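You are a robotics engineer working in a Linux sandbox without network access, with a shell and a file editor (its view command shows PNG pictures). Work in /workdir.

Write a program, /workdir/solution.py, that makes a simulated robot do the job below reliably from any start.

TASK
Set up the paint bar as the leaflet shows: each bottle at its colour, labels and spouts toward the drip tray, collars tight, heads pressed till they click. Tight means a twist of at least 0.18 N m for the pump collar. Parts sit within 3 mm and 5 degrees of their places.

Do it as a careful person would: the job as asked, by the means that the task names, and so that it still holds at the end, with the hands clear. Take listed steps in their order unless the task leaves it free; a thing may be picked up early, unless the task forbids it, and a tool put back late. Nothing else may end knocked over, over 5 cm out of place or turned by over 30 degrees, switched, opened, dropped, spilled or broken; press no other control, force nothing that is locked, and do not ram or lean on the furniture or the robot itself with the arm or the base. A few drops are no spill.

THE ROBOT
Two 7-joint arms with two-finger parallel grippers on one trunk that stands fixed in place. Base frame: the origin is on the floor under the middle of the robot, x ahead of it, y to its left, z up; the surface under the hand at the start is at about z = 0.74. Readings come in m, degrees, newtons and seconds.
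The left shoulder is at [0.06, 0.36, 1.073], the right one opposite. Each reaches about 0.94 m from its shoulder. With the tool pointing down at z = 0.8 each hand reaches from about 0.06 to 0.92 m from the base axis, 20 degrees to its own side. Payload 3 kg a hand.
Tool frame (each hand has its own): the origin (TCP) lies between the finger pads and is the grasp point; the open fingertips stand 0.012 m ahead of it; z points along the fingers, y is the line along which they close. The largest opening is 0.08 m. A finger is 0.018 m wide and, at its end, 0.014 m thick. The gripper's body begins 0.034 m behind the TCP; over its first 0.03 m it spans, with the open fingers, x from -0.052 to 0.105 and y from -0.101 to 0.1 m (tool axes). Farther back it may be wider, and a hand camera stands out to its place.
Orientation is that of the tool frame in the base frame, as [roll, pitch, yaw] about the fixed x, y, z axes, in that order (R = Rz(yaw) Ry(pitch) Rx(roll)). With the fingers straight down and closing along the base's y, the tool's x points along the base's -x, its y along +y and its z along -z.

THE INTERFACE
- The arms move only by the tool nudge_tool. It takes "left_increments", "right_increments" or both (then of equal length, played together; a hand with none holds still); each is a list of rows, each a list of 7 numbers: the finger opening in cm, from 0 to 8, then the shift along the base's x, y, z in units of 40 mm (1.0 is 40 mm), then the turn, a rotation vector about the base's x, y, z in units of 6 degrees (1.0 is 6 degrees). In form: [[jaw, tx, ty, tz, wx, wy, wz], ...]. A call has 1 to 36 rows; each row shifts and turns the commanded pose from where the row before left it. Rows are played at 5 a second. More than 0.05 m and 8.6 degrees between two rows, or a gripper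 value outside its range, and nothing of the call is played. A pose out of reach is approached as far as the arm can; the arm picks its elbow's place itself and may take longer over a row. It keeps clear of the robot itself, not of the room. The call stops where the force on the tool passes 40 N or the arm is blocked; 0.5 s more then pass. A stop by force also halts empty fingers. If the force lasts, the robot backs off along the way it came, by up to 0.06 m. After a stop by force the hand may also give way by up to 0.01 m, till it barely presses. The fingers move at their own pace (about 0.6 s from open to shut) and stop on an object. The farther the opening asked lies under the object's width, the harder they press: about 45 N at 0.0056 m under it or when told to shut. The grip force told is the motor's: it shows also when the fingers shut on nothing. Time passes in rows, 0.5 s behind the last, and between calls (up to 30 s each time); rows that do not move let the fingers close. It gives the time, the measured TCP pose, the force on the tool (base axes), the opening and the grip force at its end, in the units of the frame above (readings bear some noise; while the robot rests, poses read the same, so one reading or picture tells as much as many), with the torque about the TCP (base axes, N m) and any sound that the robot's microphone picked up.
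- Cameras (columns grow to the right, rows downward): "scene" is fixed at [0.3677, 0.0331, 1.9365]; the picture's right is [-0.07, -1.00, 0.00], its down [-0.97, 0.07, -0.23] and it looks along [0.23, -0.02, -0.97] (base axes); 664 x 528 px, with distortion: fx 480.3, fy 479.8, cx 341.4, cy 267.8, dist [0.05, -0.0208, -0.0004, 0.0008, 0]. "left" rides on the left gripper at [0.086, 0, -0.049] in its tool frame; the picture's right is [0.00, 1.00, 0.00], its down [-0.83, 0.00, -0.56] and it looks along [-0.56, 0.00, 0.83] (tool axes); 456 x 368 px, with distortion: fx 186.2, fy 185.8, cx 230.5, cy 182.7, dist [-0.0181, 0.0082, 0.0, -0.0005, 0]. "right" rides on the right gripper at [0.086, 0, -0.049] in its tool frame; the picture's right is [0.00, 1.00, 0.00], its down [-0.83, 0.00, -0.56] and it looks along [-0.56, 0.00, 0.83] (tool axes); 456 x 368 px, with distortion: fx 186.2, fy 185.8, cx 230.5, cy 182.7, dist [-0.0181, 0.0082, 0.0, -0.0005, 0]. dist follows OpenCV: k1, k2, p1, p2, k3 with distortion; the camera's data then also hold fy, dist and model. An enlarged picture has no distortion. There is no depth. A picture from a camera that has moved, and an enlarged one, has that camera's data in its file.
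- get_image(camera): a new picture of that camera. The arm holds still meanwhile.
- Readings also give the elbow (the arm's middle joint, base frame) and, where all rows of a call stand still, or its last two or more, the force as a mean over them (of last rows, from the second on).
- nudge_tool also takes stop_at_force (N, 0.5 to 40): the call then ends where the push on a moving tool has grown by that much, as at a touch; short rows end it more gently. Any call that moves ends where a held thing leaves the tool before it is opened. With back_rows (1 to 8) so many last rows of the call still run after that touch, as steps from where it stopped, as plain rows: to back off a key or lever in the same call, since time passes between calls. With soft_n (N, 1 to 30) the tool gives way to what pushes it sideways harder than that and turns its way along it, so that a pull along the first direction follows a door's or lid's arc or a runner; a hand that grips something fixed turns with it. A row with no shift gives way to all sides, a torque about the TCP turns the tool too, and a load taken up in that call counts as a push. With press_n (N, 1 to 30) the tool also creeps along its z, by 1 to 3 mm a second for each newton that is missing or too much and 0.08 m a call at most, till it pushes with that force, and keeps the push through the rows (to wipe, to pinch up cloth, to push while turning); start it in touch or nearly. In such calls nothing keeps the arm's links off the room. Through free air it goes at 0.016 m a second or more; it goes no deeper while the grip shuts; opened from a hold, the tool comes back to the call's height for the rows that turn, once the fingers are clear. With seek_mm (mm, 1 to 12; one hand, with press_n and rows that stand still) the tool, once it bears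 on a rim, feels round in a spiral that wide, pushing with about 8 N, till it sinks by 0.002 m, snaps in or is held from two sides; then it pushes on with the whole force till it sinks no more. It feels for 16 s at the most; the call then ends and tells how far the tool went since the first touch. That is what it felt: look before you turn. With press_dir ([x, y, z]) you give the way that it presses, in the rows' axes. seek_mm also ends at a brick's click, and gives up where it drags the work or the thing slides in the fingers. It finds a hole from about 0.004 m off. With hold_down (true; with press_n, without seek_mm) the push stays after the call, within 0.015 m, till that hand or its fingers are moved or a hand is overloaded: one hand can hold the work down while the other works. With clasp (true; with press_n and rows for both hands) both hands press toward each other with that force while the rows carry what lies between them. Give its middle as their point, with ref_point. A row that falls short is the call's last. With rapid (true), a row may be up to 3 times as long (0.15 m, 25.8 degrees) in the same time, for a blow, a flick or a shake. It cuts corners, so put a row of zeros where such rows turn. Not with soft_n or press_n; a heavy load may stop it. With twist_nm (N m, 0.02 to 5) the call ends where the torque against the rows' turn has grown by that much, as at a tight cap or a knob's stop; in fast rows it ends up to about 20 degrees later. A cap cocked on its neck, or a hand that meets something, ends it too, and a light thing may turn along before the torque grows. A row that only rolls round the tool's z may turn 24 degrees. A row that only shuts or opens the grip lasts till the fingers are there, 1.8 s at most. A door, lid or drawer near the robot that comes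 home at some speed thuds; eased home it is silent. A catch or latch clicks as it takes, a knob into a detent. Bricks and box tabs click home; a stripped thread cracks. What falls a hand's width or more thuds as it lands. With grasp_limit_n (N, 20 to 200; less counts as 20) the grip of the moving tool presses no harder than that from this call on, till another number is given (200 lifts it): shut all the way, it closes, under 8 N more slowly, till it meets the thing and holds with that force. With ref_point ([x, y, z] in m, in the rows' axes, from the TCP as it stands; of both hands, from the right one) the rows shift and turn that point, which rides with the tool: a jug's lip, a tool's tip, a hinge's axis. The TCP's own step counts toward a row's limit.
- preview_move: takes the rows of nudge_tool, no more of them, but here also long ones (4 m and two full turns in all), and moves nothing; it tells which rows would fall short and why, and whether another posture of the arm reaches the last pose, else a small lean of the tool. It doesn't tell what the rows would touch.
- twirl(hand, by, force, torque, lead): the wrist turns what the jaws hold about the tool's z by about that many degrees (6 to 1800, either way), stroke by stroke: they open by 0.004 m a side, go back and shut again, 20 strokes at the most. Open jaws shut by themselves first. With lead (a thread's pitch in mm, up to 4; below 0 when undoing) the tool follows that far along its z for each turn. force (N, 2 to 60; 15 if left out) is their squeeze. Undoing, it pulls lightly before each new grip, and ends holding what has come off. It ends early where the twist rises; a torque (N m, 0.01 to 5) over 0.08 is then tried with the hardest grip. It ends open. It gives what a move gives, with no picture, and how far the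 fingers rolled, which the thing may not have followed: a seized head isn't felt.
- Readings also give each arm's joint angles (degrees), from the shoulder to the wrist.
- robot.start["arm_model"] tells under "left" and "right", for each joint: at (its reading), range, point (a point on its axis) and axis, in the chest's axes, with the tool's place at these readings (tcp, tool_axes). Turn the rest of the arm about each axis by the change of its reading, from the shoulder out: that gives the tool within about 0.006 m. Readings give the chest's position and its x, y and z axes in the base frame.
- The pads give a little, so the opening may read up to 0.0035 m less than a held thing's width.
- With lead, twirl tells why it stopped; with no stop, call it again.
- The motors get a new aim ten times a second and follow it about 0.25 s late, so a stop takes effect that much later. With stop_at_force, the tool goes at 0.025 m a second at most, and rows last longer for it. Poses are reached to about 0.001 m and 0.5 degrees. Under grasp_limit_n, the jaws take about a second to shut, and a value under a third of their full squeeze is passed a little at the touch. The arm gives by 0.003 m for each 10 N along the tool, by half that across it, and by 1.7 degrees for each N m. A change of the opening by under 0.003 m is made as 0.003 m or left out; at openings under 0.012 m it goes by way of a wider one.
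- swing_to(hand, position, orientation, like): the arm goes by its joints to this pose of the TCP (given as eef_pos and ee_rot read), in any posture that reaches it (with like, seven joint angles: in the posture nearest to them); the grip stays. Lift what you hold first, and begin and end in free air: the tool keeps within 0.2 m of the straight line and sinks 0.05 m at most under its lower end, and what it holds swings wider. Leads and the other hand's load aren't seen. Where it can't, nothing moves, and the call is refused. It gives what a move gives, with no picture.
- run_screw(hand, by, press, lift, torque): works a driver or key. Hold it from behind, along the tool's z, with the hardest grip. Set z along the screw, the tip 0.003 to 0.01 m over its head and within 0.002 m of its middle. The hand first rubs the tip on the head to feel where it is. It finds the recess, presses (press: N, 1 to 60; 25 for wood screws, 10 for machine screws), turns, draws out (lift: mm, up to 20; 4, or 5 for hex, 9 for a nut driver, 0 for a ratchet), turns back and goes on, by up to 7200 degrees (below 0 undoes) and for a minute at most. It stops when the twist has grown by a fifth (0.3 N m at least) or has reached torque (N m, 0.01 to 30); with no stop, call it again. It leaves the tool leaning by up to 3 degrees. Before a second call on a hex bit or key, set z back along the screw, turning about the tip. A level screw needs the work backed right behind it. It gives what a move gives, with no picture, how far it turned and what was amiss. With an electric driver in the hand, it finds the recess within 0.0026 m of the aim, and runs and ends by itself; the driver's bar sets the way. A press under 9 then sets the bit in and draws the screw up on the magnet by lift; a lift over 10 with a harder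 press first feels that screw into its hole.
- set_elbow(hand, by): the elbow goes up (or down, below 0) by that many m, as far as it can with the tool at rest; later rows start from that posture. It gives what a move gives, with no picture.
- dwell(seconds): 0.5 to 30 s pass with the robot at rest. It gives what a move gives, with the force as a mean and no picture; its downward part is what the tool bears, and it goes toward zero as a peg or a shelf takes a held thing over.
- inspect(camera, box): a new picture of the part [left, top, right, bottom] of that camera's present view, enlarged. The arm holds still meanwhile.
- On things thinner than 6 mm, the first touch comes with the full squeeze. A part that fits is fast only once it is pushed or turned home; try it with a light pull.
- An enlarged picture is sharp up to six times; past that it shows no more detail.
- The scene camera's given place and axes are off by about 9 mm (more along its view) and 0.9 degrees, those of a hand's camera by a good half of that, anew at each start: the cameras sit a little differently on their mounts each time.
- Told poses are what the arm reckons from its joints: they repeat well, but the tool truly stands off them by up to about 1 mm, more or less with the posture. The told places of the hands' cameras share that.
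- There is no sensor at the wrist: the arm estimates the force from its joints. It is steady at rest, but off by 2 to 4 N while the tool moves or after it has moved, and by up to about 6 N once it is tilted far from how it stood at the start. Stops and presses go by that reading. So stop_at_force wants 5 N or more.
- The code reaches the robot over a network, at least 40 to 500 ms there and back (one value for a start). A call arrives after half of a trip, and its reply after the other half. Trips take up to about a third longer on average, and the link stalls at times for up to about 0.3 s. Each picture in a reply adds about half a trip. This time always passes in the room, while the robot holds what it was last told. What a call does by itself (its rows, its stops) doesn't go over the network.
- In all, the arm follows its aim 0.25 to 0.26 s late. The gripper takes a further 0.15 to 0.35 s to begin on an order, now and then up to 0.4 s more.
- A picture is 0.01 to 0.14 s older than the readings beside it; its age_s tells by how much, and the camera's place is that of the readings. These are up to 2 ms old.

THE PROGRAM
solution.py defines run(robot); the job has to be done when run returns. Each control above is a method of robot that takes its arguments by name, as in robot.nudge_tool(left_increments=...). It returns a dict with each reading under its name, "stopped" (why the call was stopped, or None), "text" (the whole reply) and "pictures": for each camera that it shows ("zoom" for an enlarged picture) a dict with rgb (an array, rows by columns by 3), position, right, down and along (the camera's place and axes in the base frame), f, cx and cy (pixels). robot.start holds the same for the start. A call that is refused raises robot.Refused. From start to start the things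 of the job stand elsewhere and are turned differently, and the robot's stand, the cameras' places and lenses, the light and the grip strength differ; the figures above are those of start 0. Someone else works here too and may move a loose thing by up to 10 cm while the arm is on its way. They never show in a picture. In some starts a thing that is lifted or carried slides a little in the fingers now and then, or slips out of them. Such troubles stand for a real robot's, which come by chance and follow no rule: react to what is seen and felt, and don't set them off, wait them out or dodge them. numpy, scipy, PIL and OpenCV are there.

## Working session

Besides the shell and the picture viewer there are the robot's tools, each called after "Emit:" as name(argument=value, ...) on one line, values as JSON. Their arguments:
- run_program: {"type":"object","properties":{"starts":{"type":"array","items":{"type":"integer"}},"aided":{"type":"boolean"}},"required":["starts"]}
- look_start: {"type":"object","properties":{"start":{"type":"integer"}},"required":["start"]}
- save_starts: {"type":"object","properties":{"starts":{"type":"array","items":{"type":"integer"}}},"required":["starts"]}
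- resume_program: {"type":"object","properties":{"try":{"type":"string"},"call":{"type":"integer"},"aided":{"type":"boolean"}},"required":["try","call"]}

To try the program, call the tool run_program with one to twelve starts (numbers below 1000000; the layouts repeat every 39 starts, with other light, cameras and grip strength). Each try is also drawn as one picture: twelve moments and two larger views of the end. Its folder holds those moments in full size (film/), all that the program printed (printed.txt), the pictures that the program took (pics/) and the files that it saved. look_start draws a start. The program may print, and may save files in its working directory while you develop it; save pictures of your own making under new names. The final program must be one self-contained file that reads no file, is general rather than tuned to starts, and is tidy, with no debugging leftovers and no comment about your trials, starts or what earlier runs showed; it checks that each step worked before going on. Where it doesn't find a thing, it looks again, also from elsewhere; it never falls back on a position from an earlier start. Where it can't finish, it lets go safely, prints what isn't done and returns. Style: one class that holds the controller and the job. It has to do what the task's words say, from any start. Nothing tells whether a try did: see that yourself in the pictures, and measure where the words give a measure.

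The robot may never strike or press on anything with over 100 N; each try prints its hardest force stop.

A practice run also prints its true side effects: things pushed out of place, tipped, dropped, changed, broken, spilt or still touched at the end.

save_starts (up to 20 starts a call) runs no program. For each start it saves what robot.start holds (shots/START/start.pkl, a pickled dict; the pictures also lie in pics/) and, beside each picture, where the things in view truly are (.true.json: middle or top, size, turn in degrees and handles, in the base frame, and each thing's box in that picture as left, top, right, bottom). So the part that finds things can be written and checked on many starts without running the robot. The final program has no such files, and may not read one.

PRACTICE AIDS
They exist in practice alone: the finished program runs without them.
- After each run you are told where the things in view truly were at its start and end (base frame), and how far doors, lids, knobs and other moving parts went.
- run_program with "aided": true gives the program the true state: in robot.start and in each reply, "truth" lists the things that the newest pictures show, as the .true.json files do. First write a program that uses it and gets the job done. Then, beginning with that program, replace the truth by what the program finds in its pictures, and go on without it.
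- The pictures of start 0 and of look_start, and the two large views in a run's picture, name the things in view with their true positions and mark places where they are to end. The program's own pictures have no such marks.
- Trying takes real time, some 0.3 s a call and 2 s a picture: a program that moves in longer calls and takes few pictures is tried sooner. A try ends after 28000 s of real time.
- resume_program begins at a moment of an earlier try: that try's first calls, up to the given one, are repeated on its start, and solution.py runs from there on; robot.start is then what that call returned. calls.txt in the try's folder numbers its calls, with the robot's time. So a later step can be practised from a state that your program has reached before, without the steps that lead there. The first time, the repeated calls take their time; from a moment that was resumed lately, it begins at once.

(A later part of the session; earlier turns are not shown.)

```bash
cd /workdir && sed -n 840,1225p dev/p2_job.py
```

```text
                                                [100, 1])[0].as_matrix()
        for pitch in (-20, 15, -50, 45):
            pose = shift(520, 0, TABLE + 370) @ turn(y=pitch) @ facing
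            goals = {first.hand: pose @ first.grip.pose, second.hand: pose @ second.grip.pose @ shift(z=-70)}
            if all(self.swing(hand, shift(y=130 * HANDS[hand]) @ goal) for hand, goal in goals.items()):
                for hand, goal in goals.items():
                    self.move(hand, goal, 25)
                return
        raise RuntimeError("the hands can't meet")

    def pass_over(self, thing, first, second):
        """Passes a pinched thing to the other hand, which takes it in its usual grip."""
        taker = second.hand
        for hand in HANDS:
            self.park(hand)
        self.set_jaws(taker, second.grip.opening)
        try:
            self.meet(thing, first, second)
            shots = []
            for stage in APPROACH[:2]:
                self.move(taker, self.where(thing) @ second.grip.pose @ stage, 15)
                shots.append(self.shoot(taker, [thing], 16))
            if not self.fit(thing, shots, 8):
                raise RuntimeError(f"the {thing.name} can't be made out in the other hand")
            tool = self.where(thing) @ second.grip.pose
            self.move(taker, tool @ shift(z=-45), 10)
            self.close_on(thing, second, -30 * tool[:3, 2])
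            thing.origin = None
        finally:
            for hand in sorted(HANDS, key=lambda hand: self.held(hand) is not None):
                if self.held(hand) is None:
                    self.set_jaws(hand, min(80, self.width(hand) + 16))
                    self.move(hand, self.tool(hand) @ shift(z=-70), 10)
                self.move(hand, shift(y=90 * HANDS[hand]) @ self.tool(hand), 25)
                self.swing(hand, PARKING[hand])
                self.park(hand)

    def check_hold(self, hand, thing, shot):
        """Measures how the thing lies between the fingers, in which it may have slid down or turned."""
        views, pose, tool = self.views(thing, [shot]), self.where(thing), self.tool(hand)
        level, windows = shift(*tool[:3, 3]) @ turn(z=heading_of(tool)), (8, 6, 4, 3, 2, 2)
        depth = carry(pose, surface(thing.kind))[:, 2].max() - lowest(tool, gripper_solids(0))
        spins, play = ((0, -4, 4, -8, 8), 2) if thing.kind in ("bottle", "head") else ((0,), 0.7)
        best = fit_edges(thing.kind, pose, views, (0.7, 0.5, 0.5, 1, 1, 0.7), windows, frame=tool)
        nod, tips = (1, ()) if thing.kind == "tray" else (3, (-6, 6, -12, 12))
        for pitches in ((0,), tips):
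            for drop, pitch, spin in itertools.product(np.arange(0, min(depth - 1, 28), 3), pitches, spins):
                guess = shift(z=-drop) @ level @ turn(y=pitch) @ inverse(level) @ pose @ turn(z=spin)
                found = fit_edges(thing.kind, guess, views, (0.7, 0.5, 2, 1, nod, play), windows, frame=level)
                found.share -= 0.04 + (drop + abs(pitch) + abs(spin)) / 120
                best = max(best, found, key=lambda found: found.share)
            if best.share > 0.72:
                break
        if best.share < 0.35:
            raise RuntimeError(f"the {thing.name} has shifted in the fingers")
        self.set_where(thing, best.pose)

    def put(self, thing, seat, hand, yaw=0.0):
        """Carries the thing over its seat, looks at both, and lowers it until it rests."""
        def tool_for(height):
            return shift(z=height) @ self.goal(seat, yaw) @ inverse(thing.pose)

        self.clicked = False
        for attempt in range(4):
            if attempt and seat.base:
                self.locate(hand, self.root(seat.base))
                self.locate(hand, seat.base)
            self.travel(hand, tool_for(seat.entry + 20))
            self.check_hold(hand, thing, self.shoot(hand, [thing], 12))
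            if seat.base and not self.still_there(hand, self.root(seat.base)):
                continue
            if seat.base and seat.base.base:
                self.still_there(hand, seat.base)
            self.settle(hand, tool_for(seat.entry + 4))
            if thing.kind == "head" and seat.base:
                arrived = self.slip_on(hand, tool_for(seat.entry), 20 if seat is thing.seat else 8)
            else:
                arrived = self.sink(hand, thing, seat, tool_for(seat.rest))
            if arrived:
                return self.rebase(thing, seat.base)
            self.move(hand, tool_for(seat.entry + 20), 8)
        raise RuntimeError(f"the {thing.name} doesn't go into its place")

    def sink(self, hand, thing, seat, goal):
        """Lowers the thing until it touches, rubbing it off a rim of the stand if need be.  True if it is in."""
        def touches():
            near = shift(z=3) @ goal
            return (self.tool(hand)[2, 3] > near[2, 3] and self.lower(hand, near)) or self.lower(hand, bottom, 1.5)

        def caught():
            return self.tool(hand)[2, 3] - goal[2, 3] > seat.leeway

        bottom = shift(z=-8 - max(0, (self.tool(hand) @ thing.as_taken - self.where(thing))[2, 3])) @ goal
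        touched = touches()
        if touched and seat.base is self.stand and (thing is self.tray or caught()):
            here = shift(z=-3) @ self.where(thing)
            poses = [here @ shift(x, y) @ turn(z=yaw) for x, y, yaw in [(0, 0, 0), *RUBS[thing.kind], (0, 0, 0)]]
            self.drive(hand, [pose @ inverse(thing.pose) for pose in poses for _ in range(2)])
            self.move(hand, shift(z=2) @ self.tool(hand), 3)
            touched = touches()
        return touched and not caught()

    def slip_on(self, hand, entry, force):
        """Tries spots round the stem until the head sinks onto it, and presses it on.  True if it is on."""
        for offset in PECKS:
            self.settle(hand, shift(*offset) @ shift(z=4) @ entry)
            self.lower(hand, shift(*offset) @ shift(z=-6) @ entry, 1.5)
            if not self.press(hand, 8):
                return False
            if self.tool(hand)[2, 3] < entry[2, 3] - 3.2:
                return self.press(hand, force)
            self.move(hand, shift(z=9) @ self.tool(hand), 5)
        return False

    def press(self, hand, force):
        """Presses straight down until it clicks or pushes with that force.  False if it meets nothing."""
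        floor = self.tool(hand)[2, 3] - 18
        for _ in range(24):
            if self.clicked or self.reading[hand + "_wrist_force"][2] > force:
                return True
            if self.tool(hand)[2, 3] < floor:
                break
            if not self.drive(hand, [shift(z=-2) @ self.tool(hand)]):
                return True
        return False

    def release(self, hand, opening):
        self.set_jaws(hand, opening)
        self.rise(hand, 50)

    def bring(self, thing, seat, hand):
        """Takes the thing, with the help of the other hand if it lies badly, and leaves it on its seat."""
        plan = first = self.plan(thing, seat, [hand]) or self.plan(thing, seat)
        if plan is None:
            first, plan = self.plan_pass(thing, seat)
        if first is None:
            raise RuntimeError(f"there is no way to take the {thing.name}")
        if plan and plan.hand != hand:
            self.locate(plan.hand, seat.base)
        if first.hand != hand:
            self.locate(first.hand, thing)
        self.use(first.hand)
        self.take(thing, first)
        self.rise(first.hand, self.lift_for(thing), 6)
        if plan is None:
            thing.origin = None
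            raise RuntimeError(f"the {thing.name} must first be laid down where there is more room")
        if first is not plan:
            self.pass_over(thing, first, plan)
        self.put(thing, seat, plan.hand, plan.yaw)
        thing.fast, thing.twists = thing.kind == "head" and self.clicked, []
        self.release(plan.hand, plan.grip.opening)
        return plan.hand

    def turn_head(self, hand, head):
        """Turns a head that is on its stem until its spout points at the tray."""
        plan = self.plan(head, head.seat, [hand])
        if plan is None:
            raise RuntimeError("there is no way to turn the head")
        self.take(head, plan)
        angle = wrap(yaw_of(self.goal(head.seat)) - yaw_of(self.where(head)))
        turns = [spun(self.where(head), step) for step in np.linspace(0, angle, 2 + int(abs(angle) / 4))]
        head.origin = None
        self.drive(hand, [pose @ inverse(head.pose) for pose in turns])
        self.rebase(head, head.seat.base)
        self.release(hand, plan.grip.opening)

    def upright_hand(self, hand, point):
        """This hand if it can stand straight above the point, else the other."""
        def reaches(hand):
            return np.isfinite(self.strain(hand, aimed(point, self.posture(hand, aimed(point, 0))[1])))

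        return hand if reaches(hand) else max(HANDS, key=reaches)

    def press_home(self, hand, head):
        """Presses on the head's cap with the shut fingers until it clicks."""
        point = self.where(head)[:3, 3] + 50 * UP
        hand = self.upright_hand(hand, point)
        start = aimed(point, self.posture(hand, aimed(point, 0))[1])
        self.use(hand)
        self.travel(hand, shift(z=8) @ start, opening=0)
        self.settle(hand, start)
        self.clicked = False
        self.lower(hand, shift(z=-22) @ start, 2)
        self.press(hand, 36)
        head.fast = self.clicked
        self.rise(hand, 60)

    def tighten(self, hand, collar):
        """Screws the collar down stroke by stroke, until the twist has risen and stays up.

        The squeeze is limited, so that the fingers slip on a tight collar and spare its thread.
        """
        self.rebase(collar, collar.seat.base)
        centre, twists = self.where(collar.base)[:3, 3] + 11 * UP, collar.twists
        middle = self.posture(hand, aimed(centre, 0))[1]
        for _ in range(6):
            to_go = PITCH * max(0, THREAD - 24 * len(twists)) / 360
            start = aimed(centre + to_go * UP, middle + 144)
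            self.travel(hand, shift(z=30) @ start, opening=48)
            self.settle(hand, shift(z=20) @ start)
            self.move(hand, start, 5)
            self.settle(hand, start)
            self.set_jaws(hand, 0, squeeze=35)
            if abs(self.width(hand) - 34) > 3:
                raise RuntimeError("the collar isn't between the fingers")
            for angle in range(24, 289, 24):
                if not self.move(hand, shift(z=-min(to_go, PITCH * angle / 360)) @ start @ turn(z=angle), 5):
                    raise RuntimeError("the hand was stopped while turning the collar")
                twists.append(self.reading[hand + "_ft_torque"][2])
                collar.fast = 24 * len(twists) > THREAD + 60 and np.mean(twists[-4:]) - np.median(twists[:30]) > TIGHT
                if collar.fast:
                    self.drive(hand, [self.tool(hand) @ turn(z=-3)])
                    return self.release(hand, 48)
            self.set_jaws(hand, 48)
        raise RuntimeError("the collar doesn't get tight")

    def sits(self, thing):
        """Whether the thing was last seen where it is to end."""
        miss = difference(self.where(thing), self.goal(thing.seat))
        return (np.linalg.norm(miss[:2]) < 2.5 and abs(miss[2]) < 2 and tilt_of(self.where(thing)) < 3
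                and (thing.seat.turns == ALL_ROUND or min(self.turned(thing, yaw) for yaw in thing.seat.turns) < 3.5))

    def check_seat(self, hand, thing):
        pose, front = self.where(thing), yaw_of(self.where(self.stand)) + 90
        self.set_where(thing, shift(*(self.goal(thing.seat) - pose)[:3, 3]) @ pose)
        wishes = {"liked": front, "slant": 35} if thing.kind == "bottle" else {"slant": 26}
        seen = self.measure(hand, thing, 4, **wishes)
        if seen and thing.kind == "bottle":
            self.find_label(hand, thing)
        if not (seen and self.sits(thing)):
            raise RuntimeError(f"the {thing.name} doesn't sit right")

    def install(self, thing):
        """Brings the thing from wherever it is to its seat, makes it fast and checks it."""
        seat = thing.seat
        if thing.lost:
            self.hunt(thing)
        self.place_stand()
        plan = self.plan(thing, seat)
        hand = plan.hand if plan else self.nearest_hand(thing)
        if thing.base is not seat.base:
            self.locate(hand, seat.base)
        thing.lost = not (self.measure(hand, thing) or self.measure(hand, thing, 16, slant=32))
        if thing.lost:
            raise RuntimeError(f"the {thing.name} isn't where it was")
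        if thing.kind == "bottle":
            self.find_label(hand, thing)
        fastened, miss = thing.kind in ("collar", "head"), difference(self.where(thing), self.goal(seat))
        if self.sits(thing) and (thing.fast or not fastened):
            return self.rebase(thing, seat.base)
        if not (fastened and np.linalg.norm(miss[:2]) < 6 and -4 < miss[2] < seat.rest + 4):
            hand = self.bring(thing, seat, hand)
        elif thing.kind == "head" and self.turned(thing, 0) > 2.5:
            self.turn_head(hand, thing)
        if thing.kind == "collar":
            self.tighten(hand, thing)
        elif thing.kind == "head" and not thing.fast:
            self.press_home(hand, thing)
        self.check_seat(hand, thing)

    def set_down(self, hand, thing):
        """Puts a held thing back where it came from, or else lowers it onto a free spot of the table."""
        try:
            if thing.origin:
                return self.put(thing, thing.origin, hand)
        except RuntimeError as trouble:
            print(trouble)
        if self.held(hand):
            obstacles = self.obstacles()[:, :2]
            place = max(itertools.product(range(380, 621, 30), range(0, 401 * HANDS[hand], 40 * HANDS[hand])),
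                        key=lambda place: np.linalg.norm(obstacles - place, axis=1).min())
            tool = self.tool(hand)
            goal = shift(*(place - tool[:2, 3]), TABLE - self.underside(hand, tool)) @ tool
            self.travel(hand, shift(z=25) @ goal)
            self.lower(hand, shift(z=-4) @ goal)
            self.rebase(thing, None)
            thing.lost = thing.fell = True

    def let_go(self):
        """Leaves both hands empty and clear."""
        for hand in HANDS:
            thing = self.held(hand)
            if thing:
                self.set_down(hand, thing)
            if thing or self.underside(hand, self.tool(hand)) < self.safe_height() - 10:
                self.release(hand, min(80, max(self.openings[hand], self.width(hand) + 14)))

    def persist(self, step, *arguments):
        """Does a step; after a mishap it lets go and begins the step again.  False if it never works."""
        for _ in range(7):
            try:
                self.let_go()
                step(*arguments)
                return True
            except (RuntimeError, self.robot.Refused) as trouble:
                print(trouble)
        return False

    # ------------------------------------------------------------------------ the job

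    def look_round(self):
        """Finds everything, and how the cameras sit on the hands."""
        shots = self.survey(refine=False)
        for hand in HANDS:
            close = self.calibrate(hand)
        self.assign_seats(self.read_strips(close))
        self.refine(shots)

    def shift_stand(self, plan, place, lift):
        hand = plan.hand
        self.locate(hand, self.stand)
        self.take(self.stand, plan)
        goal = place @ inverse(self.stand.pose)
        try:
            if lift:
                self.rise(hand, lift, 3)
                self.travel(hand, shift(z=lift) @ goal, height=TABLE + lift)
            else:
                self.move(hand, goal, 8)
        finally:
            if lift and self.held(hand):
                self.lower(hand, shift(z=TABLE - 1 - self.where(self.stand)[2, 3]) @ self.tool(hand), 2, 14)
            self.rebase(self.stand, None)
            self.stand.pose[2, 3] = TABLE
        self.release(hand, plan.grip.opening)
        self.locate(hand, self.stand)

    def drag_stand(self, place):
        """Pulls a stand that can't be taken by its middle toward the place.  False if there is no way."""
        def left_to_go(step):
            return np.linalg.norm((start - place)[:2, 3] + step)

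        start, grips = self.where(self.stand), make_grips("stand", DRAG_GRIPS)
        for step in sorted(itertools.product(range(-180, 181, 20), repeat=2), key=left_to_go):
            way = [shift(*np.multiply(step, part)) @ start for part in np.linspace(0.2, 1, 5)]
            if left_to_go(step) < left_to_go((0, 0)) and min(self.stand_gaps(way)) > 12:
                plan = self.plan(self.stand, make_seat(None, way[-1]), grips=grips)
                if plan:
                    self.shift_stand(plan, way[-1], 0)
                    return True
        return False

    def place_stand(self):
        """Brings the stand to where both arms can work on it, unless it is there."""
        if np.linalg.norm((self.stand.pose - self.stand_place)[:2, 3]) < 20:
            return
        for _ in range(4):
            options = [(self.trouble_at(self.stand.pose), None, None)]
            for effort, place in self.stand_places():
                plan = self.plan(self.stand, make_seat(None, place))
                options.append((self.trouble_at(place) + effort + 6 + (plan.cost if plan else 25), place, plan))
            _, place, plan = min(options, key=lambda option: option[0])
            if plan:
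                self.shift_stand(plan, place, 12)
                for hand in HANDS:
                    self.calibrate(hand)
            if plan or place is None or not self.drag_stand(place):
                break
        self.stand_place = self.stand.pose

    def withdraw(self):
        for hand in HANDS:
            self.park(hand)

    def run(self):
        """Each step's parts get a second turn: one may have been in another's way, and heads turn easily."""
        if self.persist(self.look_round):
            for parts in self.steps:
                for thing in parts * 2:
                    if not thing.done or thing.kind == "head":
                        thing.done = self.persist(self.install, thing)
                if not all(thing.done for thing in parts):
                    break
        self.persist(self.withdraw)
        undone = [thing.name for thing in self.parts if not thing.done]
        print("Not in place: " + ", ".join(undone) if undone else "The paint bar is set up.")


def run(robot):
    PaintBar(robot).run()
```

```bash
cd /workdir && cat dev/p3_dev.py; cat dev/e4.py; cat dev/build.sh; cat dev/sum.py; cat /tmp/w.py; cat dev/rl.py; cat dev/st.py
```

```text
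# ======== development only ========
import time as _time, pickle as _pickle, traceback as _tb, os as _os
np.set_printoptions(suppress=True, precision=1, linewidth=220)
_OUT = open('out.txt', 'w'); _S = SimpleNamespace(all=[], states={}, truth=[], n=0, t=0, depth=0, calls=0, job=None, fits=[], shots={})
def _log(*a): print(f'{_S.calls:3d} {_S.t:5.0f} ' + ' ' * _S.depth, *a, file=_OUT, flush=True)
_OFF = dict(stand=(0,0,21),tray=(0,0,8),grate=(0,0,12.5),bottle=(0,0,56),barrel=(0,0,-22.5),collar=(0,0,8.5),head=(0,-25,14),board=(0,0,48),leaflet=(0,0,133))
def _vs(kind, pose):
    c = carry(pose, _OFF[kind]); ts = [t for t in _S.truth if (kind in t['name'] if kind != 'stand' else t['name'].endswith('stand'))]
    if not ts: return ''
    t = min(ts, key=lambda t: np.linalg.norm(np.array(t['centre']) * 1000 - c))
    sym = dict(tray=180, grate=180, bottle=90).get(kind, 360)
    y = '' if kind in ('barrel', 'collar') else f" dyaw {(yaw_of(pose) - t['yaw'] + sym / 2) % sym - sym / 2:.1f}"
    return f"err {c - np.array(t['centre']) * 1000}{y} tilt {tilt_of(pose):.1f}/{t['tilt']}"
class _Robot:
    def __init__(s, r): s.r = r; s.start = r.start; s.Refused = r.Refused
    def __getattr__(s, name):
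        def call(**k):
            _S.calls += 1; r = getattr(s.r, name)(**k); _S.t = r.get('t', _S.t)
            for t in r.get('truth') or []:
                _S.truth = [o for o in _S.truth if not (o['name'] == t['name'] and (not o['name'].startswith('pump') or np.linalg.norm(np.subtract(o['centre'], t['centre'])) < .02))] + [t]
            _S.all.append(dict(call=_S.calls, name=name, args=k, truth=r.get('truth'), **{kk: v for kk, v in r.items() if kk not in ('pictures', 'truth', 'args', 'name')}))
            heard = [x for x in r['text'].split('\n') if x.startswith('heard')]
            if name == 'nudge_tool':
                h = 'left' if 'left_increments' in k else 'right'
                if r['stopped'] or heard or 'twist_nm' in k or 'stop_at_force' in k or _S.loud:
                    _log('  .', h, len(k[h + '_increments']), np.array(r[h + '_eef_pos']) * 1000, 'F', r[h + '_wrist_force'], 'T', r[h + '_ft_torque'], 'w', r[h + '_width'], (r['stopped'] or '')[:90], heard or '')
            elif name in ('swing_to',) or heard: _log('  .', name, heard)
            if name in ('set_elbow', 'swing_to') and abs(r[k['hand'] + '_joint angles'][2]) > 45: _log('  . joints', r[k['hand'] + '_joint angles'])
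            if 'out of reach' in r['text'] and name == 'nudge_tool': _log('  . SHORT', [x for x in r['text'].split('\n') if 'out of reach' in x][0][:200])
            return r
        return call
_S.loud = _S.quiet = False
_fit_edges = fit_edges
def fit_edges(kind, pose, views, *a, **k):
    res = _fit_edges(kind, pose, views, *a, **k); p, m, q = res.pose, res.mount, res.share
    if _S.quiet: return res
    _S.n += 1
    _log(f'  fit#{_S.n} {kind} n{len(views)} q {q:.2f}/{res.weakest:.2f} at {p[:3, 3]} {yaw_of(p):.1f} step {difference(p, pose)}', _vs(kind, p), *([f'mount {difference(m, np.eye(4)).round(2).tolist()}'] if np.abs(m - np.eye(4)).max() > .01 else []))
    ims = []
    _S.fits.append(dict(n=_S.n, kind=kind, prior=pose, result=p, q=q, args=(a, k), truth=[t for t in _S.truth if kind in t['name']], views=[(shot.call, cam, [(pp, next((n for n in SOLIDS if SOLIDS[n] is ss), ss)) for pp, ss in bl]) for shot, cam, bl in views]))
    for shot, cam, bl in views[-3:]:
        im = np.clip(shot.image, 0, 255).astype(np.uint8)[..., ::-1].copy(); im[shot.free < .5] //= 2
        e = edge_samples(kind, p, shot, cam @ m, bl)
        if len(e.pixels):
            g, ok = nearest_edges(shot, e, 2)
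            for u, kk in zip(e.pixels, ok & (abs(g) < np.maximum(1.2, .4 * e.scale))): cv2.circle(im, tuple((u * 8).round().astype(int).tolist()), 8, (0, 255, 0) if kk else (0, 0, 255), -1, cv2.LINE_AA, 3)
        ims.append(cv2.resize(im, (456, 368)))
    cv2.imwrite(f'fit{_S.n:03d}.jpg', np.hstack(ims), [1, 88])
    return res
def _short(v):
    if isinstance(v, SimpleNamespace):
        if hasattr(v, 'grip'): return f'plan({v.hand} cost {v.cost:.1f} at {v.grip.pose[:3, 3]} head {heading_of(v.grip.pose):.0f} lean {180 - tilt_of(v.grip.pose):.0f} yaw {v.yaw})'
        return getattr(v, 'name', '') + str(getattr(v, 'number', ''))
    if isinstance(v, np.ndarray) and v.shape == (4, 4): return f'{v[:3, 3]}/{yaw_of(v):.0f}'
    if isinstance(v, list): return f'[{len(v)}]'
    if isinstance(v, tuple): return ' | '.join(map(_short, v))
    return f'{v:.1f}' if isinstance(v, float) else str(v)
def _trace(name, loud=False):
    f = getattr(PaintBar, name)
    def g(self, *a, **k):
        _log(name, *map(_short, a)); _S.depth += 1; was = _S.loud; _S.loud = loud or was
        try: r = f(self, *a, **k)
        except RuntimeError as e:
            if not hasattr(e, 'told'): _log('!!', e); e.told = 1
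            raise
        finally: _S.depth -= 1; _S.loud = was
        if r is not None and not isinstance(r, list): _log(' ->', _short(r))
        return r
    setattr(PaintBar, name, g)
for _n in 'survey calibrate install hunt take put check_seat find_label shift_stand drag_stand plan_pass pass_over meet press_home turn_head set_down slip_on'.split():
    if hasattr(PaintBar, _n): _trace(_n)
_trace('press', True); _trace('tighten')
_tight = PaintBar.tighten
def _tight2(self, hand, c):
    try: _tight(self, hand, c)
    finally: _log('  twists', ' '.join(f'{100 * t:.0f}' for t in c.twists))
PaintBar.tighten = _tight2
_hold = PaintBar.check_hold
def _hold2(self, hand, thing, shot):
    before = self.where(thing); _S.quiet = 1
    try: _hold(self, hand, thing, shot)
    finally: _S.quiet = 0; fit_edges(thing.kind, self.where(thing), self.views(thing, [shot]), [.01] * 6, (2,)); _log('  hold moved', difference(self.where(thing), before))
PaintBar.check_hold = _hold2
_shoot = PaintBar.shoot
def _shoot2(self, *a, **k):
    s = _shoot(self, *a, **k); s.call = _S.calls
    _S.shots[s.call] = dict(hand=s.hand, tool=s.tool, f=s.f, centre=s.centre, camera=self.camera(s), width=self.width(s.hand), truth=list(_S.truth), jpg=cv2.imencode('.jpg', np.clip(s.image + .5, 0, 255).astype(np.uint8), [1, 97, cv2.IMWRITE_JPEG_SAMPLING_FACTOR, cv2.IMWRITE_JPEG_SAMPLING_FACTOR_444])[1], free=cv2.imencode('.png', (s.free * 255).astype(np.uint8))[1])
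    return s
PaintBar.shoot = _shoot2
_persist = PaintBar.persist
def _persist2(self, step, *a):
    shots = [t.shots for t in self.things]
    for t in self.things: t.shots = []
    _S.states[_S.calls] = _pickle.dumps({k: v for k, v in vars(self).items() if k not in ('robot', 'reading', 'lenses')})
    for t, sh in zip(self.things, shots): t.shots = sh
    return _persist(self, step, *a)
PaintBar.persist = _persist2
_STATE = None
def _job(robot):
    if 'arm_model' not in robot.start or not all(h in (robot.start.get('pictures') or {}) for h in HANDS):
        st = dict(robot.start); st['pictures'] = {}
        for h in HANDS: r = robot.get_image(camera=h); st['pictures'][h] = r['pictures'][h]
        st.setdefault('chest position', [0, 0, 1.073]); st.setdefault('arm_model', {h: {'point': [[.06, .36 * HANDS[h], 0]]} for h in HANDS})
        rb = _Robot(robot); rb.start = st
    else: rb = _Robot(robot)
    job = PaintBar(rb)
    if _STATE: vars(job).update(_pickle.loads(_STATE))
    return job
def _main(job): job.run()
def run(robot):
    t0 = _time.time(); job = _job(robot)
    try: _main(job)
    except Exception: _log(_tb.format_exc()); raise
    finally: _pickle.dump((_S.fits, _S.shots), open('fits.pkl', 'wb')); _pickle.dump((_S.all, _S.states), open('all.pkl', 'wb')); _log('end; real', round(_time.time() - t0), 'cpu', round(_time.process_time()))


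# experiment: tray and grate are dropped once on their way; then a head
_put = PaintBar.put; _dropped = set()
def _put2(self, thing, seat, hand, yaw=0.0):
    if seat is thing.seat and thing.number not in _dropped:
        _dropped.add(thing.number); rng = _S.rng
        here = self.tool(hand); end = shift(z=40) @ self.goal(seat, yaw) @ inverse(thing.pose)
        way = self.route(hand, here, end, 10); goal = way[int(rng.uniform(0.45, 0.999) * len(way))]
        goal = shift(z=self.safe_height() - self.underside(hand, goal)) @ goal
        self.travel(hand, goal)
        self.drive(hand, [], opening=min(80, self.width(hand) + 12), rest=5)
        self.drive(hand, [], opening=0, rest=5)
    return _put(self, thing, seat, hand, yaw)
PaintBar.put = _put2
def _main(job):
    _S.rng = np.random.default_rng(int(1e4 * abs(job.reading['left_eef_pos'][0])))
    job.persist(job.look_round)
    for thing in (job.tray, job.grate):
        thing.done = job.persist(job.install, thing)
        if not thing.done: break
    job.persist(job.withdraw)
#!/bin/bash
cd /workdir; if [ "$1" = final ]; then cat dev/p1_vision.py dev/p2_job.py > solution.py; else cat dev/p1_vision.py dev/p2_job.py dev/p3_dev.py > solution.py; fi; python3 -m py_compile solution.py && wc -l solution.py
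import sys,re,glob
for d in sorted(glob.glob(f'/workdir/runs/{sys.argv[1]}_start*'), key=lambda d:int(d.split('start')[1])):
    L=open(d+'/out.txt').read().split('\n'); print('==',d.split('/')[-1], L[-2].strip()); cur=''
    for l in L:
        if re.search(r'install |shift_stand',l): cur=' '.join(l.split()[2:5])
        m=re.search(r'hold moved \[(.*)\]',l)
        big=m and max(abs(float(v)) for v in m.group(1).split())>1.5
        if '!!' in l or 'SHORT' in l or 'joints' in l or 'Traceback' in l or big or ('heard' in l and 'snap' not in l) or ('survey' in l and not l.startswith('  0')): print(f'  [{cur}]',' '.join(l.split())[:150])
exec(open('/workdir/dev/st.py').read()); import time
def why(job,th,n=40):
    lying=job.where(th); ob=job.obstacles(th); print(th.name,lying[:3,3],lying[:3,2].round(2),'board',(inverse(job.board.pose)@lying)[:3,3],(inverse(job.board.pose)@lying)[:3,2].round(2).tolist())
    for p in make_pinches(th.kind,lying)[:n]:
        t=lying@p.pose
        r=np.min([room_for(shift(z=z)@t,p.opening,ob) for z in (0,30)],axis=0)
        print('  at',p.pose[:3,3],'head %.0f lean %.0f cost %.1f'%(heading_of(t),180-tilt_of(t),p.cost),'room',r,[ (h,np.array(job.posture(h,t))[[0,2]].round().tolist(),float(job.strain(h,shift(z=job.lift_for(th))@t).round(1))) for h in HANDS])
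def case(run,call,n,k):
    job,S=state(run,call); F,_,_=load(run); th=job.things[k]; th.base=None; th.pose=F[n]['result']; th.fell=True; return job,th
import pickle, sys, numpy as np, cv2
from types import SimpleNamespace
exec(open('/workdir/dev/p1_vision.py').read()); exec(open('/workdir/dev/p2_job.py').read())
np.set_printoptions(suppress=True, precision=1, linewidth=200)
OFF = dict(stand=(0,0,21),tray=(0,0,8),grate=(0,0,12.5),bottle=(0,0,56),barrel=(0,0,-22.5),collar=(0,0,8.5),head=(0,-25,14),board=(0,0,48),leaflet=(0,0,133))
def load(run):
    fits, shots = pickle.load(open(f'/workdir/runs/{run}/fits.pkl', 'rb'))
    cache = {}
    def shot(c):
        if c not in cache:
            d = shots[c]; cache[c] = SimpleNamespace(**{**d, 'image': cv2.imdecode(d['jpg'], 1).astype(np.float32), 'free': cv2.imdecode(d['free'], 0).astype(np.float32) / 255}, call=c)
        return cache[c]
    for f in fits: f['V'] = lambda f=f: [(shot(c), cam, [(p, SOLIDS[n]) for p, n in bl]) for c, cam, bl in f['views']]
    return {f['n']: f for f in fits}, shot, shots
def err(f, pose):
    c = carry(pose, OFF[f['kind']]); ts = [t for t in f['truth'] if f['kind'] != 'stand' or t['name'].endswith('stand')]
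    if not ts: return np.full(3, np.nan)
    t = min(ts, key=lambda t: np.linalg.norm(np.array(t['centre']) * 1000 - c)); return c - np.array(t['centre']) * 1000
def overlay(kind, p, view, k=1):
    shot, cam, bl = view
    im = np.clip(shot.image, 0, 255).astype(np.uint8)[..., ::-1].copy(); im[shot.free < .5] //= 2
    im = cv2.resize(im, None, fx=k, fy=k, interpolation=cv2.INTER_CUBIC)
    e = edge_samples(kind, p, shot, cam, bl)
    if len(e.pixels):
        g, ok = nearest_edges(shot, e, 2)
        for u, kk in zip(e.pixels, ok & (abs(g) < np.maximum(1.2, .4 * e.scale))): cv2.circle(im, tuple((((u + .5) * k - .5) * 8).round().astype(int).tolist()), 8, (0, 255, 0) if kk else (0, 0, 255), -1, cv2.LINE_AA, 3)
    return im
def sheet(ims, cols, path='/tmp/m.png'):
    ims = list(ims) + [np.zeros_like(ims[0])] * (-len(ims) % cols)
    cv2.imwrite(path, np.vstack([np.hstack(ims[i:i + cols]) for i in range(0, len(ims), cols)]))
def groups(kind, pose, views, w=6):
    """median residual (mm) per run of samples with the same z and radius"""
    out = {}
    for shot, cam, bl in views:
        e = edge_samples(kind, pose, shot, cam, bl)
        if not len(e.pixels): continue
        pts, _ = outline(kind, carry(inverse(pose), cam[:3, 3])); px = project(shot, carry(inverse(cam) @ pose, pts))
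        g, ok = nearest_edges(shot, e, w); centre = px.mean(0)
        for u, n, gg, o, sc in zip(e.pixels, e.normals, g, ok, e.scale):
            p = pts[np.abs(px - u).sum(1).argmin()]
            if o: out.setdefault(round(p[2]), []).append(gg / sc * np.sign(n @ (u - centre)))
    return out
def surveys(pattern):
    """groups of consecutive whole pictures"""
    import glob
    for d in sorted(glob.glob(f'/workdir/runs/{pattern}')):
        run = d.split('/')[-1]; F, shot, shots = load(run); group = []
        for c in sorted(shots) + [None]:
            if c is not None and shots[c]['f'] < 200 and abs(shots[c]['tool'][2, 3] - 1110) < 12: group.append(c)
            else:
                for i in range(0, len(group) - 3, 8): yield run, [shot(k) for k in group[i:i + 8]]
                group = []
exec(open('/workdir/dev/rl.py').read())
def state(run,call):
    A,S=pickle.load(open(f'/workdir/runs/{run}/all.pkl','rb')); k=max(c for c in S if c<=call)
    st=pickle.load(open('/workdir/shots/0/start.pkl','rb')); job=PaintBar(SimpleNamespace(start=st)); vars(job).update(pickle.loads(S[k])); job.reading={**st,**[a for a in A if a['call']<=call][-1]}
    return job,sorted(S)
```

```bash
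cd /workdir && python3 dev/sum.py 028 | grep -v "joints\|survey$" | cut -c1-170 | head -70; cat dev/lg.sh
```

```text
== 028_start0 1048  1931  end; real 1692 cpu 134
  [shift_stand plan(right cost] 113 214 !! the tray has moved
  [install grate4] 206 408 !! the grate has slipped out of the fingers
  [install barrel12] 451 881 hold moved [ 0.5 -0.1 -2.6 0.3 -0.3 0. ]
  [install collar8] 516 1002 . right 18 [ 485.6 -271.9 941. ] F [-0.6, 0.4, 1.2] T [-0.26, -0.28, 0.02] w 0.0 stopped in row 10 (right hand): the held thing left the tool
  [install collar8] 516 1002 !! the collar has slipped out of the fingers
  [install head15] 964 1790 hold moved [-0.5 -0.4 -0.4 -0.4 0. -5.6]
== 028_start1 1042  2434  end; real 1607 cpu 364
  [shift_stand plan(right cost] 132 260 hold moved [ 0.7 -0.7 -2.1 0.2 -0.5 0.2]
  [install grate4] 166 321 hold moved [ 0.4 -0.3 -6.3 -0.5 -0.8 -0.1]
  [install blue bottle6] 244 466 !! the blue bottle has slipped out of the fingers
  [install blue bottle6] 304 616 !! the blue bottle can't be found
  [install blue bottle6] 363 766 !! the blue bottle can't be found
  [install blue bottle6] 422 916 !! the blue bottle can't be found
  [install blue bottle6] 481 1066 !! the blue bottle can't be found
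  [install blue bottle6] 541 1216 !! the blue bottle can't be found
  [install blue bottle6] 604 1366 !! the blue bottle can't be found
  [install blue bottle6] 696 1576 !! the blue bottle can't be found
  [install blue bottle6] 748 1692 !! the blue bottle isn't where it was
  [install blue bottle6] 808 1838 !! the blue bottle can't be found
  [install blue bottle6] 866 1984 !! the blue bottle can't be found
  [install blue bottle6] 924 2130 !! the blue bottle can't be found
  [install blue bottle6] 981 2276 !! the blue bottle can't be found
  [install blue bottle6] 1040 2427 !! the blue bottle can't be found
== 028_start3 1073  1996  end; real 1693 cpu 100
  [shift_stand plan(left cost] 125 235 hold moved [-0.4 -0.7 -5.7 -1.4 0.2 -0.1]
  [install barrel13] 375 683 . right 31 [ 688.6 -69.9 1026.2] F [1.3, -1.3, 1.2] T [-0.03, 0.12, -0.05] w 0.0 stopped in row 17 (right hand): the held thing left the tool
  [install barrel13] 375 683 !! the barrel has slipped out of the fingers
  [install barrel13] 417 766 !! there is no way to take the barrel
  [install barrel13] 427 790 !! there is no way to take the barrel
  [install barrel13] 437 814 !! there is no way to take the barrel
  [install barrel13] 447 838 !! there is no way to take the barrel
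  [install barrel13] 474 906 . right 27 [ 489.8 -499. 1106.5] F [0.2, 0.3, 2.2] T [-0.16, -0.02, 0.06] w 0.0 stopped in row 25 (right hand): the held thing left the tool;
  [install barrel13] 474 906 !! the barrel has slipped out of the fingers
  [install head14] 946 1762 hold moved [-0.9 -0.2 -0.3 -0.5 0.7 -6.7]
== 028_start9 882  1758  end; real 1576 cpu 88
  [install tray3] 62 141 !! the tray has moved
  [install tray3] 109 265 hold moved [-0.6 -1.1 -2.6 -0.4 1.2 -0.2]
== 028_start10 994  1944  end; real 1679 cpu 88
  [install barrel11] 340 699 hold moved [-0. 0.3 -2. 0.7 -0.2 0. ]
  [install collar10] 669 1340 . right 26 [ 520.5 -352.8 942.3] F [-0.5, -0.3, -1.4] T [0.09, -0.09, -0.05] w 0.0 stopped in row 10 (right hand): the held thing left the t
  [install collar10] 669 1340 !! the collar has slipped out of the fingers
  [install collar10] 715 1431 !! there is no way to take the collar
  [install head14] 867 1726 hold moved [-0.5 0.9 0.4 3.1 -0.1 1. ]
  [install head15] 908 1795 hold moved [-0.3 -0.2 0.1 0.1 -0. 2.1]
== 028_start19 833  1592  end; real 1425 cpu 61
== 028_start44 72   152  end; real 179 cpu 31
  [shift_stand plan(left cost] 64 138 !! the stand has slipped out of the fingers
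  [install tray3] 72 152 Traceback (most recent call last):
== 028_start52 946  1809  end; real 1642 cpu 64
== 028_start54 922  1777  end; real 1563 cpu 75
  [install yellow bottle5] 194 382 !! the yellow bottle has slipped out of the fingers
== 028_start56 925  1862  end; real 1616 cpu 63
  [shift_stand plan(right cost] 121 262 hold moved [-0.8 0.2 -5.9 -0.2 -0.5 -0.4]
  [install collar8] 419 877 hold moved [ 0.3 0. 0.6 0.8 -2.5 0. ]
  [install collar10] 664 1354 hold moved [ 0.3 -0.7 0.4 -3.5 -2.7 0. ]
  [install head15] 851 1703 !! the head doesn't sit right
  [install head15] 860 1726 !! the head doesn't sit right
#!/bin/bash
# lg.sh RUN from to  (call numbers)
awk -v a=$2 -v b=$3 '$1>=a && $1<=b' /workdir/runs/$1/out.txt | sed 's/stopped in row/STOP/; s/(\(right\|left\) hand): the force on.*//; s/step \[[^]]*\]//' | tr -s ' ' | cut -c1-150
```

```bash
cd /workdir && bash dev/lg.sh 028_start1 236 310 | grep -v "^[0-9]* [0-9]* fit#.*q 0.[0-3]" | head -60; bash dev/lg.sh 028_start56 838 875 | head -60
```

```text
238 458 . left 7 [703.3 192. 843.4] F [0.9, -0.1, -1.3] T [-0.02, 0.07, 0.06] w 0.0501 
243 465 put blue bottle6 left 0
244 466 . left 29 [703. 191.6 947.3] F [1.6, 0.3, 1.3] T [0.05, 0.16, 0.13] w 0.0 STOP 3 (left hand): the held thing left the tool; the commanded pose
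244 466 !! the blue bottle has slipped out of the fingers
246 469 install blue bottle6
246 469 hunt blue bottle6
246 469 survey
267 507 fit#91 stand n8 q 0.80/0.78 at [519.4 -0.1 740. ] -147.2 err [ 1.4 -0.1 -0. ] dyaw -0.2 tilt 0.1/0
267 507 fit#92 stand n8 q 0.81/0.79 at [519.3 -0. 739.9] -147.2 err [ 1.4 -0. -0.1] dyaw -0.2 tilt 0.1/0
267 507 fit#93 stand n8 q 0.80/0.79 at [519.4 -0. 739.9] -147.2 err [ 1.4 -0. -0.1] dyaw -0.2 tilt 0.1/0
267 507 fit#94 board n8 q 0.74/0.68 at [ 820. -256.1 739.8] -64.3 err [ 2. -0.1 -0.2] dyaw -0.3 tilt 0.0/0
267 507 fit#95 board n8 q 0.74/0.67 at [ 819.9 -256. 739.8] -64.2 err [ 1.9 -0. -0.2] dyaw -0.2 tilt 0.0/0
267 507 fit#96 board n8 q 0.74/0.67 at [ 819.9 -256. 739.8] -64.2 err [ 1.9 -0. -0.2] dyaw -0.2 tilt 0.0/0
267 507 fit#97 leaflet n8 q 0.83/0.82 at [954.2 283.4 740. ] -87.0 err [ 3.2 0.4 -0. ] dyaw 0.0 tilt 0.0/0
267 507 fit#98 leaflet n8 q 0.84/0.83 at [954.3 283.4 740. ] -87.0 err [ 3.3 0.4 -0. ] dyaw 0.0 tilt 0.0/0
267 507 fit#99 leaflet n8 q 0.84/0.82 at [954.3 283.4 740. ] -87.0 err [ 3.3 0.4 -0. ] dyaw 0.0 tilt 0.0/0
267 507 fit#100 bottle n8 q 0.77/0.74 at [580.1 236.9 739.9] 22.6 err [ 0.1 -0.1 -0.1] dyaw 0.6 tilt 0.0/0
267 507 fit#101 bottle n8 q 0.77/0.74 at [580.1 236.9 739.9] 22.6 err [ 0.1 -0.1 -0.1] dyaw 0.6 tilt 0.0/0
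267 507 fit#102 bottle n8 q 0.77/0.74 at [580.1 236.9 739.9] 22.6 err [ 0.1 -0.1 -0.1] dyaw 0.6 tilt 0.0/0
267 507 fit#103 stand n8 q 0.81/0.81 at [519.2 -0.1 740. ] -147.2 err [ 1.3 -0.1 -0. ] dyaw -0.2 tilt 0.1/0
267 507 fit#104 stand n8 q 0.81/0.81 at [519.2 -0.1 740. ] -147.2 err [ 1.3 -0.1 -0. ] dyaw -0.2 tilt 0.1/0
267 507 fit#105 stand n8 q 0.80/0.79 at [519.2 -0.2 740. ] -147.2 err [ 1.2 -0.2 -0. ] dyaw -0.2 tilt 0.1/0
267 507 fit#106 board n8 q 0.74/0.67 at [ 820. -256. 739.8] -64.3 err [ 2. -0. -0.2] dyaw -0.3 tilt 0.0/0
267 507 fit#107 board n8 q 0.75/0.68 at [ 820. -256. 739.8] -64.3 err [ 2. -0. -0.2] dyaw -0.3 tilt 0.0/0
267 507 fit#108 board n8 q 0.75/0.68 at [ 820. -256. 739.8] -64.3 err [ 2. -0. -0.2] dyaw -0.3 tilt 0.0/0
267 507 fit#109 leaflet n8 q 0.84/0.83 at [954.2 283.4 740. ] -87.0 err [ 3.2 0.4 -0. ] dyaw 0.0 tilt 0.0/0
267 507 fit#110 leaflet n8 q 0.84/0.83 at [954.2 283.4 740. ] -87.0 err [ 3.2 0.4 -0. ] dyaw 0.0 tilt 0.0/0
267 507 fit#111 leaflet n8 q 0.84/0.83 at [954.3 283.4 740. ] -87.0 err [ 3.3 0.4 -0. ] dyaw 0.0 tilt 0.0/0
267 507 fit#112 bottle n8 q 0.76/0.74 at [580.1 236.9 739.9] 22.7 err [ 0.1 -0.1 -0.1] dyaw 0.7 tilt 0.0/0
267 507 fit#113 bottle n8 q 0.76/0.74 at [580.1 236.9 739.9] 22.7 err [ 0.1 -0.1 -0.1] dyaw 0.7 tilt 0.0/0
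267 507 fit#114 bottle n8 q 0.77/0.74 at [580.1 236.9 739.9] 23.2 err [ 0.1 -0.1 -0.1] dyaw 1.2 tilt 0.0/0
273 526 fit#117 bottle n3 q 0.44/0.42 at [694.6 218.2 766.3] -161.3 err [ 0.6 -0.7 -6.7] dyaw -0.3 tilt 91.0/90
279 542 fit#120 bottle n3 q 0.54/0.41 at [692.9 218.7 765. ] -162.2 err [-0. 0. -6.2] dyaw -1.2 tilt 89.2/90
292 575 fit#126 bottle n3 q 0.63/0.55 at [547.4 50.4 765.5] -57.3 err [-98.7 10.2 -42.5] dyaw -0.3 tilt 90.0/0
304 616 !! the blue bottle can't be found
306 621 install blue bottle6
306 621 hunt blue bottle6
306 621 survey
838 1681 . right 2 [486.5 128.4 922.7] F [0.9, -3.0, 5.0] T [0.29, 0.35, 0.17] w 0.0257 
839 1682 . right 2 [486.5 128.7 920.9] F [1.4, -4.1, 4.0] T [0.32, 0.4, 0.09] w 0.0257 
840 1683 . right 2 [486.5 128.3 920.6] F [0.6, -3.9, 6.0] T [0.23, 0.39, 0.09] w 0.0257 
841 1684 . right 2 [487. 129.2 920.1] F [-0.3, -3.7, 10.7] T [0.18, 0.36, 0.09] w 0.0257 
841 1684 -> True
841 1684 press right 20
842 1686 . right 2 [487.1 129.3 919.6] F [0.3, -3.9, 12.3] T [0.19, 0.44, 0.11] w 0.0257 
843 1687 . right 2 [487.3 129.2 918.8] F [2.5, -2.7, 16.3] T [0.02, 0.67, 0.12] w 0.0257 
844 1688 . right 2 [487.3 128.7 918.1] F [0.8, -3.2, 17.5] T [0.02, 0.53, 0.14] w 0.0257 
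845 1689 . right 2 [487.4 128.8 914.5] F [1.1, -3.3, 13.3] T [0.08, 0.51, 0.11] w 0.0257 ['heard: snap']
845 1689 -> True
845 1689 -> True
847 1693 check_seat right head15
851 1703 fit#242 head n2 q 0.56/0.45 at [486.1 128.9 888.6] 78.2 err [-1.3 -0.3 -2.6] dyaw 0.2 tilt 0.5/1
851 1703 fit#243 head n2 q 0.89/0.81 at [488.3 128.8 891.1] 78.0 err [ 0.3 -0.4 0.7] dyaw 0.0 tilt 1.5/1
851 1703 fit#244 head n2 q 0.88/0.79 at [488.3 128.8 891.1] 78.0 err [ 0.3 -0.4 0.7] dyaw 0.0 tilt 1.5/1
851 1703 !! the head doesn't sit right
851 1703 install head15
856 1718 fit#245 head n2 q 0.65/0.59 at [488.6 128.8 890.6] 78.2 err [ 0.8 -0.4 0.1] dyaw 0.2 tilt 1.1/1
856 1718 fit#246 head n2 q 0.65/0.59 at [488.6 128.8 890.6] 78.2 err [ 0.8 -0.4 0.1] dyaw 0.2 tilt 1.1/1
856 1718 fit#247 head n2 q 0.63/0.57 at [488.6 128.8 890.7] 78.2 err [ 0.8 -0.4 0.1] dyaw 0.2 tilt 1.1/1
856 1718 check_seat left head15
860 1726 fit#248 head n2 q 0.60/0.50 at [487.7 128.4 890.5] 78.2 err [-0.1 -0.8 0. ] dyaw 0.2 tilt 1.2/1
860 1726 fit#249 head n2 q 0.90/0.80 at [488.3 129. 891.4] 78.0 err [ 0.4 -0.3 1. ] dyaw -0.0 tilt 1.4/1
860 1726 fit#250 head n2 q 0.90/0.80 at [488.3 129. 891.4] 78.0 err [ 0.4 -0.3 1. ] dyaw -0.0 tilt 1.4/1
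860 1726 !! the head doesn't sit right
860 1726 install head15
864 1735 fit#251 head n2 q 0.94/0.85 at [488.1 128.7 891. ] 78.1 err [ 0.4 -0.6 0.3] dyaw 0.1 tilt 0.9/1
864 1735 fit#252 head n2 q 0.94/0.85 at [488.1 128.7 891. ] 78.1 err [ 0.4 -0.6 0.3] dyaw 0.1 tilt 0.9/1
864 1735 fit#253 head n2 q 0.94/0.85 at [488.1 128.7 891. ] 78.1 err [ 0.4 -0.6 0.3] dyaw 0.1 tilt 0.9/1
864 1735 install head16
870 1750 fit#254 barrel n2 q 0.88/0.80 at [501.9 200. 863.8] -42.6 err [-0.1 -0.1 0.3] tilt 0.1/0
870 1750 fit#255 barrel n2 q 0.88/0.79 at [501.9 200. 863.8] -42.6 err [-0.1 -0.1 0.3] tilt 0.1/0
870 1750 fit#256 barrel n2 q 0.88/0.80 at [501.9 200. 863.8] -42.6 err [-0.1 -0.1 0.3] tilt 0.1/0
874 1759 fit#257 head n2 q 0.86/0.80 at [ 722.3 -283.1 759.5] -86.1 err [-0.5 0.2 -0.3] dyaw -0.1 tilt 0.6/1
874 1759 fit#258 head n2 q 0.86/0.81 at [ 722.3 -283.2 759.5] -86.1 err [-0.5 0.2 -0.3] dyaw -0.1 tilt 0.6/1
874 1759 fit#259 head n2 q 0.96/0.88 at [ 723. -283. 759.3] -85.5 err [-0.3 -0. -1.3] dyaw 0.5 tilt 1.2/1
874 1759 take head16 plan(right cost 1.6 at [ 0. 0. 23.9] head 90 lean 12 yaw 0)
```

```bash
cd /workdir && ls runs/028_start56 | grep -v "^fit[0-9]" | head -20; ls -d runs/* | tail -3; ls /workdir; du -sh runs; df -h /workdir | tail -1
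```

```text
all.pkl
calls.txt
film
film.png
fits.pkl
out.txt
pics
printed.txt
solution.py
runs/028_start54
runs/028_start56
runs/028_start9
__pycache__
dev
pics
runs
shots
solution.py
start0
5.6G	runs
/dev/vda        252G  7.1G   75G   9% /
```

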